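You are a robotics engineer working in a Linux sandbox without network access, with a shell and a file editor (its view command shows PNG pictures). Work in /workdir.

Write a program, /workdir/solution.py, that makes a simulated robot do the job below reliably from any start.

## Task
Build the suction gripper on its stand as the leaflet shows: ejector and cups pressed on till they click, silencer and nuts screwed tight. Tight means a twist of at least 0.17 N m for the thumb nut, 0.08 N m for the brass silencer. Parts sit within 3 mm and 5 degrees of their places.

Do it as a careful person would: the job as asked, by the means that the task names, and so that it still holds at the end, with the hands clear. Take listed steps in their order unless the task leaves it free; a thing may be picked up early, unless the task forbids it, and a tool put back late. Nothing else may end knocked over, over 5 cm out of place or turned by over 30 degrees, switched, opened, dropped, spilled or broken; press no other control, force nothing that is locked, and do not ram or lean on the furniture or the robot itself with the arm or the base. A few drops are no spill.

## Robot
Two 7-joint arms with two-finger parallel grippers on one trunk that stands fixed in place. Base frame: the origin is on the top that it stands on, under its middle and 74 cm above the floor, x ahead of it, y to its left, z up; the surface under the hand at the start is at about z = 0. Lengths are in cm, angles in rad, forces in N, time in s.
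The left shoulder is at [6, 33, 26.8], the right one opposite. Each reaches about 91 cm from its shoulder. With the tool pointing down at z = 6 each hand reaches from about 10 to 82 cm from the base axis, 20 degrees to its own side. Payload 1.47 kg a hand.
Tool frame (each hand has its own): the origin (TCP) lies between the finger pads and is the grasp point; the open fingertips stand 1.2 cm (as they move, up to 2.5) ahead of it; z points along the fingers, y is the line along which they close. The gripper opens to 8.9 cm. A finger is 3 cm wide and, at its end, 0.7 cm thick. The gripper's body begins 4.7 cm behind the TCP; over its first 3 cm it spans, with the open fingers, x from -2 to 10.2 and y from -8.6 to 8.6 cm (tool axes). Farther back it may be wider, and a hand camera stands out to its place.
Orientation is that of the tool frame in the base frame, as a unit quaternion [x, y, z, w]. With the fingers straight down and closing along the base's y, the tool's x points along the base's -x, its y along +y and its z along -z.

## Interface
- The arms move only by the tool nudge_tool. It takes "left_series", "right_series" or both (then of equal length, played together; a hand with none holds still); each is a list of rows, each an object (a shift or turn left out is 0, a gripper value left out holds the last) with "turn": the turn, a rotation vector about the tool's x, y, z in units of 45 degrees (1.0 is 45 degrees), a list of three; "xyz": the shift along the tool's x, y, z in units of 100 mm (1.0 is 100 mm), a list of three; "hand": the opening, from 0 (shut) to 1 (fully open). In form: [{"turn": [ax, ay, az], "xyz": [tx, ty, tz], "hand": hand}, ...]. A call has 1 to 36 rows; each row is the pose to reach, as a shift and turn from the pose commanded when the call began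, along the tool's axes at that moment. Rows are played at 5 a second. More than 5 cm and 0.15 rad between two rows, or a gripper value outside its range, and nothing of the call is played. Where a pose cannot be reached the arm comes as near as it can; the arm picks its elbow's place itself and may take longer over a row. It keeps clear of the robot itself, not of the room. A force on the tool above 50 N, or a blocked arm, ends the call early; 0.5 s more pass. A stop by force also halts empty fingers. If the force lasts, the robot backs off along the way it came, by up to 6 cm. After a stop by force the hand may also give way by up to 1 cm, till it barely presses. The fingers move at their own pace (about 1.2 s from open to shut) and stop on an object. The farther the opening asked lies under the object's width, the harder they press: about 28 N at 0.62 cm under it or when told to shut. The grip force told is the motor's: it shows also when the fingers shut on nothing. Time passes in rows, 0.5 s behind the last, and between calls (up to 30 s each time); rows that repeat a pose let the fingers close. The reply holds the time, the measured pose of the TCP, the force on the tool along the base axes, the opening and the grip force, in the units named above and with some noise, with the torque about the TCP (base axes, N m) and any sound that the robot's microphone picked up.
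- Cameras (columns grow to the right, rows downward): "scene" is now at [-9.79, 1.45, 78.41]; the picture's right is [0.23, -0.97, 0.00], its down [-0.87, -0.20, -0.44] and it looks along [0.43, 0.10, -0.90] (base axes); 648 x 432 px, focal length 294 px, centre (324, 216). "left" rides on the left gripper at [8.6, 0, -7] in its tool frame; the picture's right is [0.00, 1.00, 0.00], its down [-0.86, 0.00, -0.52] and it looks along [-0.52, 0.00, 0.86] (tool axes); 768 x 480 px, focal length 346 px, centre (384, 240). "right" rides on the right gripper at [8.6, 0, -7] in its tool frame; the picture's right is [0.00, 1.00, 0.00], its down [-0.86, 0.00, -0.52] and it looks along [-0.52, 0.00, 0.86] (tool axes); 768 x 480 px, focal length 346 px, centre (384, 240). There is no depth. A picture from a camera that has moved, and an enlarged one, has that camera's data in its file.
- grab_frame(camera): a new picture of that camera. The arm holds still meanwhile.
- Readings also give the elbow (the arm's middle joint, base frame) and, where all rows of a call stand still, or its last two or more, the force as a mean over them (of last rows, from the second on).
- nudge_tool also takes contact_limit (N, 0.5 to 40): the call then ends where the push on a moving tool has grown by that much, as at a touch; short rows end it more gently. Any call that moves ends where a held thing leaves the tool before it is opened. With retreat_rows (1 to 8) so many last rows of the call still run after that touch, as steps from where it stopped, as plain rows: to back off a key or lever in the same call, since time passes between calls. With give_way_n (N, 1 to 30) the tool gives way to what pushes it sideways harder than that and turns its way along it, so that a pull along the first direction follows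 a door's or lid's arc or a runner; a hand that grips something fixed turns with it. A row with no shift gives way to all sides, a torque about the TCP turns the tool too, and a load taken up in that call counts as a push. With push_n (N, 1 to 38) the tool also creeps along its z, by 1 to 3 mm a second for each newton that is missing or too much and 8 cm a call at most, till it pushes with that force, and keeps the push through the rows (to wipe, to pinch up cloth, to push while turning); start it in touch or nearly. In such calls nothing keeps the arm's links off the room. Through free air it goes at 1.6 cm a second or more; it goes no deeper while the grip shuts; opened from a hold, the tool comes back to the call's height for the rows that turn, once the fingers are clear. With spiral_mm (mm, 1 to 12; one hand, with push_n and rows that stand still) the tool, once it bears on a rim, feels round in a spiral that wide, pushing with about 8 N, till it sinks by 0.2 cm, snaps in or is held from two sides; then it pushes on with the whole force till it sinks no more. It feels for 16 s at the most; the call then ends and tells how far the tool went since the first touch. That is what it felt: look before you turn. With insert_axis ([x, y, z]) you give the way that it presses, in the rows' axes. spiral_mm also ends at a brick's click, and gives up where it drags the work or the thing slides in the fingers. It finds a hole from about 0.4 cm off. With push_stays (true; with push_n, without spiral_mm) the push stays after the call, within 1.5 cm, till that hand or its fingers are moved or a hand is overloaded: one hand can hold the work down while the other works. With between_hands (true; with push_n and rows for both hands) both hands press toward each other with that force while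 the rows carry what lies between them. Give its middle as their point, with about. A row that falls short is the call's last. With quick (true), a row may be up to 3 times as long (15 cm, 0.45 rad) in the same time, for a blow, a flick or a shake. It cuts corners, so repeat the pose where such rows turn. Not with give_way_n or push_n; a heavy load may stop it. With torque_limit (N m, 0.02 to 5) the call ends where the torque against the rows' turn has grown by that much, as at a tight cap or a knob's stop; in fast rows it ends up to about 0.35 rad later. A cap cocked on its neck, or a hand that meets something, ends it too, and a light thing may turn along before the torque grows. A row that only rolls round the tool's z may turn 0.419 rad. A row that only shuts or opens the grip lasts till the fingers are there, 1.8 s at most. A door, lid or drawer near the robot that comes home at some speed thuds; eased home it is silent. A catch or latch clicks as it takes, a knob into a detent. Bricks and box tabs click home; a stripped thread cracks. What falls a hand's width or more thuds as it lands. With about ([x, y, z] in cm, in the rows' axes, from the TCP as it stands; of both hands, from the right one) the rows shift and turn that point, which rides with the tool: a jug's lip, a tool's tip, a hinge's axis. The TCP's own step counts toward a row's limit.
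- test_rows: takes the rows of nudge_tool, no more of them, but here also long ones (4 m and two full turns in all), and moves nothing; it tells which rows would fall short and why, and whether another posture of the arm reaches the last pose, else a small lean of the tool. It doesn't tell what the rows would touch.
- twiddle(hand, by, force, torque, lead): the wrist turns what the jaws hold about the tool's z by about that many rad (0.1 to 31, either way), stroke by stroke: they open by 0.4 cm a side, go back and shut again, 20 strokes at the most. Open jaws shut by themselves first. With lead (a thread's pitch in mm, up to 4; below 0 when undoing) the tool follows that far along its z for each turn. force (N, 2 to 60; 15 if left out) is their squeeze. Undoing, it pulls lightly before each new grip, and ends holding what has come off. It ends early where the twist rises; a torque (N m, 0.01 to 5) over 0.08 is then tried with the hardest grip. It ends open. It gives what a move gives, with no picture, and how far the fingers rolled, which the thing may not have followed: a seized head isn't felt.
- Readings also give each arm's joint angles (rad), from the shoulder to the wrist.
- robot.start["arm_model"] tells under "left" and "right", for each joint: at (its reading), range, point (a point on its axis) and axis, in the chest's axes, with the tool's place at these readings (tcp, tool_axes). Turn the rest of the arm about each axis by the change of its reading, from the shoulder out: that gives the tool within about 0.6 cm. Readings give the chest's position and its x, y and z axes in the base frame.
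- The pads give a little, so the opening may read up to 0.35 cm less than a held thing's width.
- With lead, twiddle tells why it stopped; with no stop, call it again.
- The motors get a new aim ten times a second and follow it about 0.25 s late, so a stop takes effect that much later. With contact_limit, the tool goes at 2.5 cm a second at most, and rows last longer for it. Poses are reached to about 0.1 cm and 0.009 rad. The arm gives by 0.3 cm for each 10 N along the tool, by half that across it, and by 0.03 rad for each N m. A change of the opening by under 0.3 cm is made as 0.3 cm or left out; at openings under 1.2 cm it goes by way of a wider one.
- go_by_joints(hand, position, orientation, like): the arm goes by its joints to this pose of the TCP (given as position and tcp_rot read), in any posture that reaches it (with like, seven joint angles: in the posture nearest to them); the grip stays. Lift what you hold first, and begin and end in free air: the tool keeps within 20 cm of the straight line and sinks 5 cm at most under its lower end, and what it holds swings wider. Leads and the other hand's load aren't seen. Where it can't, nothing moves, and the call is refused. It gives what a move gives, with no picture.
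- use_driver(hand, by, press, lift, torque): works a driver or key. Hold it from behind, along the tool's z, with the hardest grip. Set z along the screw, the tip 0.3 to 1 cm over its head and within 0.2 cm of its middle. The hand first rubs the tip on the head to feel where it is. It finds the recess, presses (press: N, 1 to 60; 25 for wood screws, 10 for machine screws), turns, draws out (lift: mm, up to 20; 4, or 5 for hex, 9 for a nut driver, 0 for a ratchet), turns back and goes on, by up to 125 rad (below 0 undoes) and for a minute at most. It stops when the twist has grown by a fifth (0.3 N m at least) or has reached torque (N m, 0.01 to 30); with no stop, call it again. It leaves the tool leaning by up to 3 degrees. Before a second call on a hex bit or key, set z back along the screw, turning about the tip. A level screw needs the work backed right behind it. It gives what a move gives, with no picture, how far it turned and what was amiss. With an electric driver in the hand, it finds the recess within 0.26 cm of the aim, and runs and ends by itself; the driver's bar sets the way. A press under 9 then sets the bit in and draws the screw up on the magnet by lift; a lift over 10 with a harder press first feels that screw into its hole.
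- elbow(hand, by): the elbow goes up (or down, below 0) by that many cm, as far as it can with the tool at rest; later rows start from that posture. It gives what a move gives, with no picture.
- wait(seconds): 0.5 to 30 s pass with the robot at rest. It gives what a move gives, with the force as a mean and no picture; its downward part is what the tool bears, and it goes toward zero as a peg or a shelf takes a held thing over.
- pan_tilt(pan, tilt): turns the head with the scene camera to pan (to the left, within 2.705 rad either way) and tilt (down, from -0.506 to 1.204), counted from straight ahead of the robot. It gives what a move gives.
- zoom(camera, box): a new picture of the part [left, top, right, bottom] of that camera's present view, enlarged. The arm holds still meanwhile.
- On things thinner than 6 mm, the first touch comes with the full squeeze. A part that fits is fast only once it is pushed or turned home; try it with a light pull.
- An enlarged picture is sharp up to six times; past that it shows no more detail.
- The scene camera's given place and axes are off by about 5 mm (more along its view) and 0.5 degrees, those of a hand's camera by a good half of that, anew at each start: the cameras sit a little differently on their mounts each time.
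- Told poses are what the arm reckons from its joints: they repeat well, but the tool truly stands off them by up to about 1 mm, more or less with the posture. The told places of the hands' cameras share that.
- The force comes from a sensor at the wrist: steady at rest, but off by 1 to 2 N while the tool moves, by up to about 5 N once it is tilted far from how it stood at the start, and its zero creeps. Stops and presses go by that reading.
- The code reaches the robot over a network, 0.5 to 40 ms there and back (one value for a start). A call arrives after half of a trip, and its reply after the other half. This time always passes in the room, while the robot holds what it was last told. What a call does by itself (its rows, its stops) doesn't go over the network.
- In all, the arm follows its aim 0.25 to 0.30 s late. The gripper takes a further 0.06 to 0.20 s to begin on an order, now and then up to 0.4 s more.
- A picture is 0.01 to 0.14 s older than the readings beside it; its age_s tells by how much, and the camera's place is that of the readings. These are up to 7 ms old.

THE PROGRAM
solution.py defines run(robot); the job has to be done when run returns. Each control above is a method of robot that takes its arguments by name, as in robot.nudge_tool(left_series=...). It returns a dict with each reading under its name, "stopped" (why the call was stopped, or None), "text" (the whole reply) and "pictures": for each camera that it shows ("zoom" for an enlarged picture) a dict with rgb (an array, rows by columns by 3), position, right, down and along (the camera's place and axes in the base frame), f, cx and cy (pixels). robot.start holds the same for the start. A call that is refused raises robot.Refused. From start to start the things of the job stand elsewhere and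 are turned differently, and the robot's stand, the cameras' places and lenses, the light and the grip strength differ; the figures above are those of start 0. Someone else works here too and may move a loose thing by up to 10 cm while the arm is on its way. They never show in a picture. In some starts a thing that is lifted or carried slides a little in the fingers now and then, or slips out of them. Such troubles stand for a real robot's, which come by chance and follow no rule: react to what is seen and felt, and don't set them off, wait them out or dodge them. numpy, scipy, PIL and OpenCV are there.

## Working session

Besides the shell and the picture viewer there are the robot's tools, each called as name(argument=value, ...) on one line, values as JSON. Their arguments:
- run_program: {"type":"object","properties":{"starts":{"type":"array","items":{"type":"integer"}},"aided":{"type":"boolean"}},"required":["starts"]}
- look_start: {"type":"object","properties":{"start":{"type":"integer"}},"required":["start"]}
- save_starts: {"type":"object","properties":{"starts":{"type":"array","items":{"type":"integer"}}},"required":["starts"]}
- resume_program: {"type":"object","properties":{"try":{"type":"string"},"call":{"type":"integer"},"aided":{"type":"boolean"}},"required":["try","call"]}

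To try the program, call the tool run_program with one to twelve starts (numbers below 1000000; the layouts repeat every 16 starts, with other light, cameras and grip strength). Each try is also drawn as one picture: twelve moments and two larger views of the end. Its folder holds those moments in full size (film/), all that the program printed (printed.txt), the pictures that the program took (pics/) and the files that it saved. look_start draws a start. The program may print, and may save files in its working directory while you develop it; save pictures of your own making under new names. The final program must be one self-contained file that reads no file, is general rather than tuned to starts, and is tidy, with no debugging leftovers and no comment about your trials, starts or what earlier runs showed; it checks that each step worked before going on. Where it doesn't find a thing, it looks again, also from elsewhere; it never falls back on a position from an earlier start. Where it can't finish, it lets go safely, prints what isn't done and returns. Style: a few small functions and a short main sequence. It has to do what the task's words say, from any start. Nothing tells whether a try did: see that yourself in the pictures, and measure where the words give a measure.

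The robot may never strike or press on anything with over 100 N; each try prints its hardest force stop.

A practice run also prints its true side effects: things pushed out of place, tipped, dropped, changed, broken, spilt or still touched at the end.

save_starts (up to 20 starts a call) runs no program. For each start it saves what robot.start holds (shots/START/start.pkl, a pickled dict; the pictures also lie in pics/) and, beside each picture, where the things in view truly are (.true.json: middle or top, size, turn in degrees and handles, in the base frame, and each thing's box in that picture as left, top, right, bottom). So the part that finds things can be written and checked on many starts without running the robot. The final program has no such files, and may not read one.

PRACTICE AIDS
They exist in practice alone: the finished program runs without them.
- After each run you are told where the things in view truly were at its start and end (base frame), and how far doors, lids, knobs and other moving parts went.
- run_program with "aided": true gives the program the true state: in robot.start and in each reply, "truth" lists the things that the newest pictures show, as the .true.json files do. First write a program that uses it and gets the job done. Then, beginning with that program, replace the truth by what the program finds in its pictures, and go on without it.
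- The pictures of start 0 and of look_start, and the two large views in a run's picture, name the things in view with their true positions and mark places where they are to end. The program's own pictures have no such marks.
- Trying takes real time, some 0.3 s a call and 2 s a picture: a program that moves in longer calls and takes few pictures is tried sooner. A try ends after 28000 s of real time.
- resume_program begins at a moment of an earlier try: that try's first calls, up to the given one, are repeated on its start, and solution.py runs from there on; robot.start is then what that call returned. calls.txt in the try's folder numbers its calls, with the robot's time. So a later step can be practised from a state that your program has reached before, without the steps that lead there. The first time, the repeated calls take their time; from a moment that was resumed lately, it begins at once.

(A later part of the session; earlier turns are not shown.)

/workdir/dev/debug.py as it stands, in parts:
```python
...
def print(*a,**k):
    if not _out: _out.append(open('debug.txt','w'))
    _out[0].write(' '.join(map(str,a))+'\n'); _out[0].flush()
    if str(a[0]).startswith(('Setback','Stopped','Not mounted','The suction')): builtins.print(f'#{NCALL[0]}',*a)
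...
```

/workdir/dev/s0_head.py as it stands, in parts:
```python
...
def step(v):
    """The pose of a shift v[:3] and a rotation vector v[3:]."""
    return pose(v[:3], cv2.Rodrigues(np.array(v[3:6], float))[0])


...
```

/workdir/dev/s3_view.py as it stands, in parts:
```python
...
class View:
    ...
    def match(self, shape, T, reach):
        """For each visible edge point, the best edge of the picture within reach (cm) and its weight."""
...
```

```bash
cd /workdir/runs; cat > /workdir/dev/odd.py <<'E'
import sys,re,glob
import numpy as np
num=lambda s:[float(x) for x in re.findall(r'-?\d+\.?\d*',s)]
for f in sorted(glob.glob(f'/workdir/runs/{sys.argv[1]}*/debug.txt')):
    print('==',f.split('/')[-2]); n=0; step=''
    for l in open(f):
        m=re.match(r' +#(\d+)',l)
        if m: n=int(m[1])
        if l.startswith('====='): step=l[6:].split(' cpu')[0]
        show=False
        if l.startswith(('check_hold:','seat_as_seen:','look_on_seat:')):
            v=num(l[l.index('['):]); sh,sc=v[6],v[7]
            show=max(map(abs,v[:3]))>float(sys.argv[2]) or max(map(abs,v[3:6]))>4 or sh<0.3 or (sc<1.0 and not l.startswith('seat')) or (l.startswith('look_on') and sc<2)
        if l.startswith('lower:'): v=num(l); show='False' in l or np.hypot(v[0],v[1])>0.2
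        if 'spiral' in l and 'nut' not in step: show=True; l=l[l.index('stopped'):] if 'stopped' in l else l
        if 'push_n' in l and 'spiral' not in l and 'snap' not in l: show=True
        if 'REFUSED' in l or 'crack' in l: show=True
        if show: print(f'  #{n} {step[-9:]}:',re.sub(r' \([\d.]+s\)$','',l.strip())[:170].replace('stopped in row 3 ',''))
E
python3 /workdir/dev/odd.py 021 0.3
```

```text
== 021_start32
  #60 t ejector: check_hold: ejector [ 0.27 -0.05  0.92] [ 0.5  1.5 -0.7] share 0.57 score 8.3 pic 17
== 021_start33
  #117 t cup arm: look_on_seat: [ 0.03  0.04 -0.07] [0.1 0.1 0.1] share 0.39 score 1.9 pic 27
== 021_start34
  #79 t ejector: (left hand): it sank and bears again, or is held from two sides the left tool went since the first touch: [-0.05, 0.02, -0.29]
  #247 t cup arm: check_hold: cup arm [-0.1   0.11  0.41] [0.  0.3 0.1] share 0.40 score 1.7 pic 58
  #271 t cup arm: #271 949s nudge l {'push_n': 8, 'spiral_mm': 4} p[29.92, 3.56, 9.27] F[2.9, 6.4, 4.9] gap 1.6/27.8  the left tool went since the first touch: [-0.13, 0.01, -0.03]
== 021_start35
== 021_start39
  #65 t ejector: check_hold: ejector [-0.29 -0.01  0.52] [-1.3 -1.6  1.4] share 0.27 score 2.7 pic 23
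  #85 t ejector: #85 238s nudge r {'push_n': 8, 'spiral_mm': 4} p[34.86, 0.04, 10.15] F[4.3, -2.7, 7.8] gap 2.25/27.3  the right tool went since the first touch: [-0.16, -0.01, -0.37]
  #149 t cup arm: check_hold: cup arm [-0.06 -0.14  0.59] [-0.2  1.5  0.8] share 0.33 score 1.5 pic 41
  #181 t cup arm: check_hold: cup arm [ 0.46 -0.04  0.58] [  0.1 -10.1   0.1] share 0.36 score 2.1 pic 46
  #194 t cup arm: check_hold: cup arm [ 0.5   0.01 -0.08] [-0.1  0.1 -0.6] share 0.45 score 2.2 pic 48
== 021_start40
  #171 thumb nut: lower: True off [-0.17 -0.16  0.6 ]
  #198 ction cup: (left hand): it sank and bears again, or is held from two sides the left tool went since the first touch: [-0.03, -0.1, -0.56]
== 021_start42
  #135 t cup arm: look_on_seat: [ 0.02 -0.02 -0.08] [ 0.1  0.2 -0.1] share 0.34 score 1.5 pic 29
== 021_start43
  #57 t ejector: REFUSED go_by_joints right [31.61 -0.91 33.13] [ 0.45 -0.57 -0.04  2.76  1.69  1.15 -2.19] it found no way there; nothing moved
  #78 t ejector: (left hand): it sank and bears again, or is held from two sides the left tool went since the first touch: [-0.02, 0.02, -0.36] | heard: snap
  #80 t ejector: #80 206s nudge l {'push_n': 32} p[29.15, -5.08, 9.89] F[-8.9, 14.2, 33.4] gap 2.21/28.3
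  #260 ction cup: REFUSED go_by_joints left [31.61  1.7  29.07] [ 0.43 -0.48 -0.06  2.8   1.71  1.19 -2.33] it found no way there; nothing moved
  #260 ction cup: REFUSED go_by_joints left [31.61  1.7  29.07] [ 1.09 -0.6  -0.64  2.79  1.6   0.86 -2.36] it found no way there; nothing moved
```

```bash
cd /workdir/dev; ls -la; wc -l s[0-9]_*.py debug.py
```

```text
total 284
drwxr-xr-x 2 agent agent  4096 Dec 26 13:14 .
drwxr-xr-x 8 agent agent  4096 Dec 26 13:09 ..
-rw-r--r-- 1 agent agent  3764 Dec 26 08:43 base.py
-rw-r--r-- 1 agent agent  1040 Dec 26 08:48 c0.py
-rw-r--r-- 1 agent agent   588 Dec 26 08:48 c1.py
-rw-r--r-- 1 agent agent   488 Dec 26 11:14 c10.py
-rw-r--r-- 1 agent agent   848 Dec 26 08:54 c2.py
-rw-r--r-- 1 agent agent  1528 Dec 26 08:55 c3.py
-rw-r--r-- 1 agent agent  1202 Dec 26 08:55 c4.py
-rw-r--r-- 1 agent agent  1127 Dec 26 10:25 c5.py
-rw-r--r-- 1 agent agent   937 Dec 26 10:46 c6.py
-rw-r--r-- 1 agent agent   618 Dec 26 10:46 c7.py
-rw-r--r-- 1 agent agent  1867 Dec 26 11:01 c8.py
-rw-r--r-- 1 agent agent   452 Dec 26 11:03 c9.py
-rw-r--r-- 1 agent agent  5171 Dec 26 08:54 calib.py
-rw-r--r-- 1 agent agent  5500 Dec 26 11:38 debug.py
-rw-r--r-- 1 agent agent   696 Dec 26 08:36 e1.py
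-rw-r--r-- 1 agent agent  1257 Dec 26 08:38 e2.py
-rw-r--r-- 1 agent agent  1063 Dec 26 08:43 e3.py
-rw-r--r-- 1 agent agent  1547 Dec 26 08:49 e4.py
-rw-r--r-- 1 agent agent  1121 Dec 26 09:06 e5.py
-rwxr-xr-x 1 agent agent   251 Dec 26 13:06 lg.sh
-rw-r--r-- 1 agent agent  1839 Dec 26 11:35 lib.py
-rw-r--r-- 1 agent agent   780 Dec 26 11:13 m1.py
-rw-r--r-- 1 agent agent  3335 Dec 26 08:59 models0.py
-rw-r--r-- 1 agent agent   767 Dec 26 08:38 mont.py
-rw-r--r-- 1 agent agent   985 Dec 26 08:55 mounts.pkl
-rw-r--r-- 1 agent agent  1132 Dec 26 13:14 odd.py
-rw-r--r-- 1 agent agent  1172 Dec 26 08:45 ortho.py
-rw-r--r-- 1 agent agent  1685 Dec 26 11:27 s0_head.py
-rw-r--r-- 1 agent agent  5150 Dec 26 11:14 s1_mesh.py
-rw-r--r-- 1 agent agent  6827 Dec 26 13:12 s2_parts.py
-rw-r--r-- 1 agent agent  5835 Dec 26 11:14 s3_view.py
-rw-r--r-- 1 agent agent  9325 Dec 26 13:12 s4_find.py
-rw-r--r-- 1 agent agent  5580 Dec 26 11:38 s5_arm.py
-rw-r--r-- 1 agent agent  5870 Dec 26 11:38 s6_hand.py
-rw-r--r-- 1 agent agent 11693 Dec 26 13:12 s7_plan.py
-rw-r--r-- 1 agent agent 13323 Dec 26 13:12 s8_job.py
-rw-r--r-- 1 agent agent  7347 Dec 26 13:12 s9_mount.py
-rw-r--r-- 1 agent agent  1043 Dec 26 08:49 stand.pkl
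-rw-r--r-- 1 agent agent  1222 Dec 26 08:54 stand1.pkl
-rw-r--r-- 1 agent agent  1171 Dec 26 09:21 t1.py
-rw-r--r-- 1 agent agent  1191 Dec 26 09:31 t2.py
-rw-r--r-- 1 agent agent  1645 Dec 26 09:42 t3.py
-rw-r--r-- 1 agent agent  1763 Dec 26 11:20 t4.py
-rw-r--r-- 1 agent agent   634 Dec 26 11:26 t5.py
-rw-r--r-- 1 agent agent  1164 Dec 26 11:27 t6.py
-rw-r--r-- 1 agent agent  1729 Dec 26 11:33 t7.py
-rw-r--r-- 1 agent agent  1270 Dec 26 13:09 t8.py
-rw-r--r-- 1 agent agent  1031 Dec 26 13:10 t8b.py
-rw-r--r-- 1 agent agent  1093 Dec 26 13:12 t9.py
-rw-r--r-- 1 agent agent  1072 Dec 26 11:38 why.py
-rw-r--r-- 1 agent agent  1307 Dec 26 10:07 x1.py
-rw-r--r-- 1 agent agent  1069 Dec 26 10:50 x2.py
-rw-r--r-- 1 agent agent   163 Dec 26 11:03 x3.py
-rw-r--r-- 1 agent agent   350 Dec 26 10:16 xa.py
   66 s0_head.py
   95 s1_mesh.py
  129 s2_parts.py
  117 s3_view.py
  174 s4_find.py
  108 s5_arm.py
  133 s6_hand.py
  220 s7_plan.py
  285 s8_job.py
  179 s9_mount.py
   84 debug.py
 1590 total
```

```bash
cd /workdir/dev; cat s0*.py s1*.py s2*.py
```

```text
"""Builds the suction gripper on its stand, in the leaflet's order.

Every part is found by fitting a model of its shape to the pictures. A part that does not stand
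upright is passed from one hand to the other to turn it. Lengths are in cm; poses are 4 x 4 matrices.
"""
from contextlib import suppress
from copy import copy
from dataclasses import dataclass, replace
from itertools import product

import cv2
import numpy as np
from numpy.linalg import inv
from scipy.spatial.distance import cdist
from scipy.spatial.transform import Rotation

X, Y, Z = np.eye(3)
HANDS = ("left", "right")


class Trouble(Exception):
    """A step did not work."""


class Refused(Trouble):
    """The robot would not make a move."""


class Lost(Trouble):
    """A part is no longer where it was thought to be."""


# ---------------------------------------------------------------- poses

def unit(v):
    return v / (np.linalg.norm(v, axis=-1, keepdims=True) + 1e-12)


def pose(at=(0, 0, 0), axes=np.eye(3)):
    T = np.eye(4)
    T[:3, :3], T[:3, 3] = axes, at
    return T


def turn(axis, degrees):
    return pose(axes=Rotation.from_rotvec(np.radians(degrees) * axis).as_matrix())


def step(v):
    """The pose of a shift v[:3] and a rotation vector v[3:]."""
    return pose(v[:3], cv2.Rodrigues(np.array(v[3:6], float))[0])


def between(A, B):
    """The shift and rotation vector that lead from A to B, in A's axes."""
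    D = inv(A) @ B
    return np.r_[D[:3, 3], Rotation.from_matrix(D[:3, :3]).as_rotvec()]


def apply(T, points):
    return np.asarray(points) @ T[:3, :3].T + T[:3, 3]


def degrees_between(a, b):
    return np.degrees(np.arccos(np.clip(unit(a) @ unit(b), -1, 1)))


# ---------------------------------------------------------------- shapes

BLUE, RED, BRASS, DARK, LIGHT, STEEL = range(6)


def disc(x=0.0, y=0.0, sides=24, phase=0.0):
    """An outline is its corners and the ways that they move as it grows."""
    a = (np.arange(sides) + phase) * 2 * np.pi / sides
    return np.tile([x, y], (sides, 1)), np.c_[np.cos(a), np.sin(a)]


def outline(corners):
    corners = np.array(corners, float)
    after = unit(np.roll(corners, -1, 0) - corners) @ [[0, -1], [1, 0]]
    before = np.roll(after, 1, 0)
    return corners, (after + before) / (1 + (after * before).sum(1, keepdims=True))


def rect(half_x, half_y, x=0.0, y=0.0, key=0.0):
    corners = [(half_x, half_y), (-half_x, half_y), (-half_x, -half_y)]
    corners += [(half_x - key, -half_y), (half_x, key - half_y)] if key else [(half_x, -half_y)]
    return outline(np.array(corners) + (x, y))


class Shape:
    """Triangles and edge points of pieces (outline, profile of (growth, z), colour[, colour on top])."""

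    def __init__(self, pieces, spacing):
        triangles, colours, edges = [], [], []
        for (corners, ways), profile, *colour in pieces:
            rings = [np.c_[corners + grow * ways, np.full(len(ways), z)] for grow, z in profile]
            V = np.array([0 * rings[0] + rings[0].mean(0), *rings, 0 * rings[-1] + rings[-1].mean(0)])
            W = np.roll(V, -1, 1)
            N = unit(np.cross(W[1:] - V[:-1], V[1:] - W[:-1]))
            bands = np.concatenate([np.stack([V[:-1], W[:-1], W[1:]], 2), np.stack([V[:-1], W[1:], V[1:]], 2)], 1)
            triangles.append(bands.reshape(-1, 3, 3))
            colours.append(np.repeat([colour[0]] * len(profile) + [colour[-1]], bands.shape[1]))
            edges.append(np.stack([V[1:-1], W[1:-1], N[:-1], N[1:]], 2).reshape(-1, 4, 3))
            edges.append(np.stack([V[1:-2], V[2:-1], np.roll(N, 1, 1)[1:-1], N[1:-1]], 2).reshape(-1, 4, 3))
        triangles, edges = np.concatenate(triangles), np.concatenate(edges)
        area = np.linalg.norm(np.cross(triangles[:, 1] - triangles[:, 0], triangles[:, 2] - triangles[:, 0]), axis=1)
        self.triangles, self.colours = triangles[area > 1e-6], np.concatenate(colours)[area > 1e-6]
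        self.corners = np.unique(self.triangles.reshape(-1, 3), axis=0)
        self.middle = (self.corners.min(0) + self.corners.max(0)) / 2
        self.radius = np.linalg.norm(self.corners - self.middle, axis=1).max()
        self.mark_edges(edges, spacing)
        self.cloud = self.cover(max(0.3, 1.5 * spacing))

    def mark_edges(self, edges, spacing):
        way = edges[:, 1] - edges[:, 0]
        length = np.linalg.norm(way, axis=1)
        counts = np.maximum(1, np.round(length / spacing)).astype(int)
        i = np.repeat(np.arange(len(edges)), counts)
        along = np.concatenate([(np.arange(n) + 0.5) / n for n in counts])
        self.points, self.tangents = edges[i, 0] + along[:, None] * way[i], unit(way)[i]
        self.lengths, self.normals = (length / counts)[i], edges[i, 2:]
        self.sharp = (self.normals[:, 0] * self.normals[:, 1]).sum(1) < 0.85

    def cover(self, spacing):
        """Points all over the surface, about that far apart."""
        points = [self.corners, self.points]
        for a, b, c in self.triangles:
            n = int(max(np.linalg.norm(b - a), np.linalg.norm(c - a)) / spacing * 1.5) + 2
            u, v = np.mgrid[:n, :n].reshape(2, -1, 1) / (n - 1)
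            points.append((a + u * (b - a) + v * (c - a))[(u + v)[:, 0] <= 1])
        points = np.concatenate(points)
        return points[np.unique(np.floor(points / spacing), axis=0, return_index=True)[1]]

    def cast(self, T, rays):
        """Depth and colour where the camera's rays first meet the shape at T (camera frame); -1 for none."""
        depth, colour = np.full(len(rays), np.inf), np.full(len(rays), -1)
        middle = apply(T, self.middle)
        near = np.nonzero(middle @ middle - (unit(rays) @ middle) ** 2 < self.radius ** 2)[0]
        if len(near):
            a, b, c = apply(T, self.triangles).transpose(1, 0, 2)
            normal = np.cross(b - a, c - a)
            offset = (normal * a).sum(1)
            front = np.nonzero(offset < 0)[0]
            sides = [np.cross(p[front], q[front]).T for p, q in ((a, b), (b, c), (c, a))]
            for some in np.array_split(near, len(near) // 1000 + 1):
                ray, face = np.nonzero(np.all([rays[some] @ side <= 0 for side in sides], axis=0))
                ray, face = some[ray], front[face]
                depths = offset[face] / (rays[ray] * normal[face]).sum(1)
                order = np.argsort(-depths)
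                depth[ray[order]], colour[ray[order]] = depths[order], self.colours[face[order]]
        return depth, colour

    def edges_seen(self, T):
        """Indices of the outline and crease points that the camera sees."""
        facing = ((self.points - inv(T)[:3, 3])[:, None] * self.normals).sum(2) < 0
        i = np.nonzero(np.where(self.sharp, facing.any(1), facing[:, 0] != facing[:, 1]))[0]
        p = apply(T, self.points[i])
        return i[self.cast(T, p / p[:, 2:])[0] > p[:, 2] - 0.04]


# ---------------------------------------------------------------- the kit (z up as built, z = 0 at the foot)

@dataclass(eq=False)
class Kind:
    name: str
    shape: Shape
    cue: int                # the colour by which it is first noticed
    rests: list             # the ways it can lie: (turn, the turn about z after which it looks the same)
    sure: float = 3         # the least score of a find that is believed
    cue_z: float = 1        # how high that colour shows
    floors: tuple = ()      # faces that parts may lie on: (half length, half width, height)
    count: int = 1
    turns: tuple = (0,)     # the turns about its own z that leave it the same
    top_grips: tuple = ()   # grips from above: (point between the pads, closing axes, width)
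    low_grips: tuple = ()   # grips that leave room for a grip from above
    odd_grips: tuple = ()   # further grips that will do to carry it to a free place
    entry: float = 0        # how far it goes into or over its seat
    proud: float = 0        # how far it may stand above its place once it has entered
    give: float = 0         # how far it may squash in a grip
    twist: float = 0        # the torque that it is screwed tight with
    push: float = 0         # the force that it is pressed home with


@dataclass(eq=False)
class Thing:
    kind: Kind
    T: np.ndarray
    loose: bool = True

    @property
    def middle(self):
        return apply(self.T, self.kind.shape.middle)

    @property
    def cloud(self):
        return apply(self.T, self.kind.shape.cloud)


PLATE_Z, STUD_Y, BAR_Z, BARB_X, COLLAR_Z, PORT_X, PORT_Z = 6.2, 6.4, 1.39, 5.0, 4.4, 1.3, 2.7
FLAT, ANY_TURN = np.eye(4), tuple(range(0, 360, 15))
ACROSS = [turn(Z, a)[:3, 1] for a in range(0, 180, 15)]

STAND = Kind("stand", Shape([
    (rect(5.5, 6.5), [(-0.3, 0), (0, 0.3), (0, 0.7), (-0.3, 1)], BLUE),
    (disc(), [(2.3, 1), (2.3, 4.2)], BLUE),
    (disc(), [(3.15, 4.2), (3.15, 5)], STEEL),
    (rect(3.2, 8.5), [(-0.2, 5), (0, 5.2), (0, 6), (-0.2, PLATE_Z)], STEEL),
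    (rect(2.235, 0.935, key=0.52), [(0.24, PLATE_Z), (0.24, 6.8), (0, 6.8), (0, 6.201)], DARK, STEEL),
    *[(disc(s * 1.1), [(0.28, 6.202), (0.28, 6.204)], DARK) for s in (1, -1)],
    *[(disc(0, s * STUD_Y), [(0.3, PLATE_Z), (0.3, 8.6), (0.2, 8.7)], STEEL) for s in (1, -1)],
    *[(disc(s * 4.3, t * 5.3, 12), [(0.48, 1), (0.45, 1.15)], STEEL) for s, t in product((1, -1), repeat=2)],
], 0.3), BLUE, [(FLAT, 360)], sure=1.5, cue_z=0.5, floors=[(5.5, 6.5, 1), (3.2, 8.5, PLATE_Z)])

HOLDER = Kind("holder", Shape([
    (rect(8.5, 8), [(0, 0), (0, 0.65), (-0.15, 0.8)], DARK),
    (disc(5.7, 2, 8, 0.5), [(0.78, 0.8), (0.78, 1.4), (0.55, 1.4), (0.55, 0.81)], DARK),
    (rect(2.28, 1, -2.75, -5.5, 0.55), [(0.2, 0.8), (0.2, 1.15), (0, 1.15), (0, 0.81)], DARK),
    *[(disc(x, y, 8), [(0.22, 0.8), (0.22, 1.25)], LIGHT) for x, y in product((-5.5, 0), (0, 5))],
], 0.4), DARK, [(FLAT, 360)], sure=1.5, floors=[(8.5, 8, 0.8)])

LEAFLET = Kind("leaflet", Shape([(outline([(-9, 0), (9, 0), (4.5, 26.5)]), [(0, -21), (0, 21)], STEEL)], 0.8),
               LIGHT, [(turn(X, 90), 360)], sure=0.6, cue_z=13)

EJECTOR = Kind("ejector", Shape([
    (rect(2.2, 0.9, key=0.5), [(-0.08, 0), (0, 0.08), (0, 0.65)], DARK),
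    (rect(2.6, 1.1), [(-0.1, 0.65), (0, 0.75), (0, 1.95), (-0.1, 2.05)], LIGHT),
    (disc(PORT_X, 0, 8, 0.5), [(0.86, 2.05), (0.86, PORT_Z), (0.64, PORT_Z), (0.52, 2.56), (0.52, 2.06)], STEEL, DARK),
    (rect(0.7, 0.82, -1.5), [(0, 2.05), (0, 2.07)], DARK),
], 0.12), DARK, [(turn(axis, a), 360) for axis, a in ((X, 90), (X, -90), (X, 0), (Y, 90), (Y, -90), (Y, -168))], sure=3.5,
    top_grips=[((x, 0, 1.55), [Y], 2.2) for x in (0, 0.9, -0.9)],
    low_grips=[((0, 0, 1.35), [X], 5.2), *[((x, 0, 1.35), [Y], 2.2) for x in (2, -2)]],
    odd_grips=[((-0.5, 0, 1.03), [Z], 2.7)], entry=0.6, proud=0.35, push=32)

SILENCER = Kind("silencer", Shape([
    (disc(), [(0.34, 0), (0.44, 0.1), (0.44, 0.6)], BRASS),
    (disc(sides=6), [(0.825, 0.6), (0.925, 0.7), (0.925, 1), (0.825, 1.1)], BRASS),
    (disc(), [(0.8, 1.1), (0.8, 2.6), (0.68, 2.8)], BRASS),
], 0.1), BRASS, [(turn(X, 90), 360), (turn(X, 180), 60), (FLAT, 60)], sure=2.5, turns=ANY_TURN,
    top_grips=[((0, 0, 2.3), ACROSS, 1.6)],
    low_grips=[((0, 0, 0.95), ACROSS, 1.85)],
    odd_grips=[((0, 0, 1.4), [Z], 2.8)], entry=0.6, proud=0.46, twist=0.12)

ARM = Kind("cup arm", Shape([
    (rect(6.1, 0.79), [(0, 0), (0, BAR_Z)], RED),
    (disc(), [(0.365, BAR_Z), (0.365, BAR_Z + 0.002)], DARK),
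    *[piece for s in (1, -1) for piece in (
        (disc(s * BARB_X, sides=6), [(0.67, BAR_Z), (0.67, 1.77)], STEEL),
        (disc(s * BARB_X, sides=12), [(0.3, 1.77), (0.3, 4.15)], STEEL),
        (disc(s * BARB_X, sides=16), [(0.55, 4.15), (0.64, 4.23), (0.64, 4.32), (0.55, COLLAR_Z), (0.29, COLLAR_Z),
                                      (0.29, 4.92), (0.18, 5.1)], BRASS))],
], 0.2), RED, [(FLAT, 180), (turn(X, 92), 360)], sure=2, count=2, turns=(0, 180),
    top_grips=[((x, 0, 1), [Y], 1.6) for x in (0, 1.5, -1.5, 3, -3, 4.5, -4.5)],
    low_grips=[((x, 0, 0.7), [Z], 1.4) for x in (2.6, -2.6)], entry=2.5, proud=0.2)

NUT = Kind("thumb nut", Shape([
    (disc(), [(0.33, 0.4), (0.33, 0), (0.69, 0), (0.69, 0.5), (1.205, 0.5), (1.205, 1.5), (0.33, 1.5), (0.33, 1)], DARK),
], 0.1), DARK, [(FLAT, 1), (turn(X, 180), 1), (turn(X, 90), 360)], sure=4, count=2, turns=ANY_TURN,
    top_grips=[((0, 0, 1.15), ACROSS, 2.4)],
    low_grips=[((0, 0, 0.05), ACROSS, 1.4)],
    odd_grips=[((0, 0, 0.75), [Z], 1.5)], entry=1.1, proud=0.8, twist=0.25)

CUP = Kind("suction cup", Shape([
    (disc(), [(0.3, 0.33), (0.43, 0), (0.69, 0), (0.69, 0.88), (1.055, 1.05), (0.78, 1.33), (1.055, 1.55), (0.78, 1.8),
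              (1.11, 2.2), (0.19, 1.95), (0.19, 1.6)], BLUE, DARK),
], 0.1), BLUE, [(FLAT, 1), (turn(X, 180), 1), (turn(X, 88), 360), (turn(X, 70), 360)], sure=2.2, count=4, turns=ANY_TURN,
    top_grips=[((0, 0, 1.7), ACROSS, 2.2)],
    low_grips=[((0, 0, 0.4), ACROSS, 1.4)],
    odd_grips=[((0, 0, 1.1), [Z], 2.2)], entry=0.7, proud=0.5, give=0.8, push=25)

PARTS = (ARM, CUP, SILENCER, NUT, EJECTOR)      # the easiest to see first


@dataclass(eq=False)
class Seat:
    """Where a part belongs, in the stand's frame; the guide is the seat of the part that it goes on."""
    kind: Kind
    T: np.ndarray
    guide: "Seat" = None
    part: Thing = None


def leaflet_steps():
    ejector = Seat(EJECTOR, pose(PLATE_Z * Z))
    silencer = Seat(SILENCER, ejector.T @ pose((PORT_X, 0, PORT_Z - SILENCER.entry)), ejector)
    arms = [Seat(ARM, pose((0, side * STUD_Y, PLATE_Z))) for side in (1, -1)]
    nuts = [Seat(NUT, arm.T @ pose(BAR_Z * Z)) for arm in arms]
    cups = [Seat(CUP, arm.T @ pose((end * BARB_X, 0, COLLAR_Z)), arm) for arm in arms for end in (1, -1)]
    return [ejector, silencer, *arms, *nuts, *cups]
```

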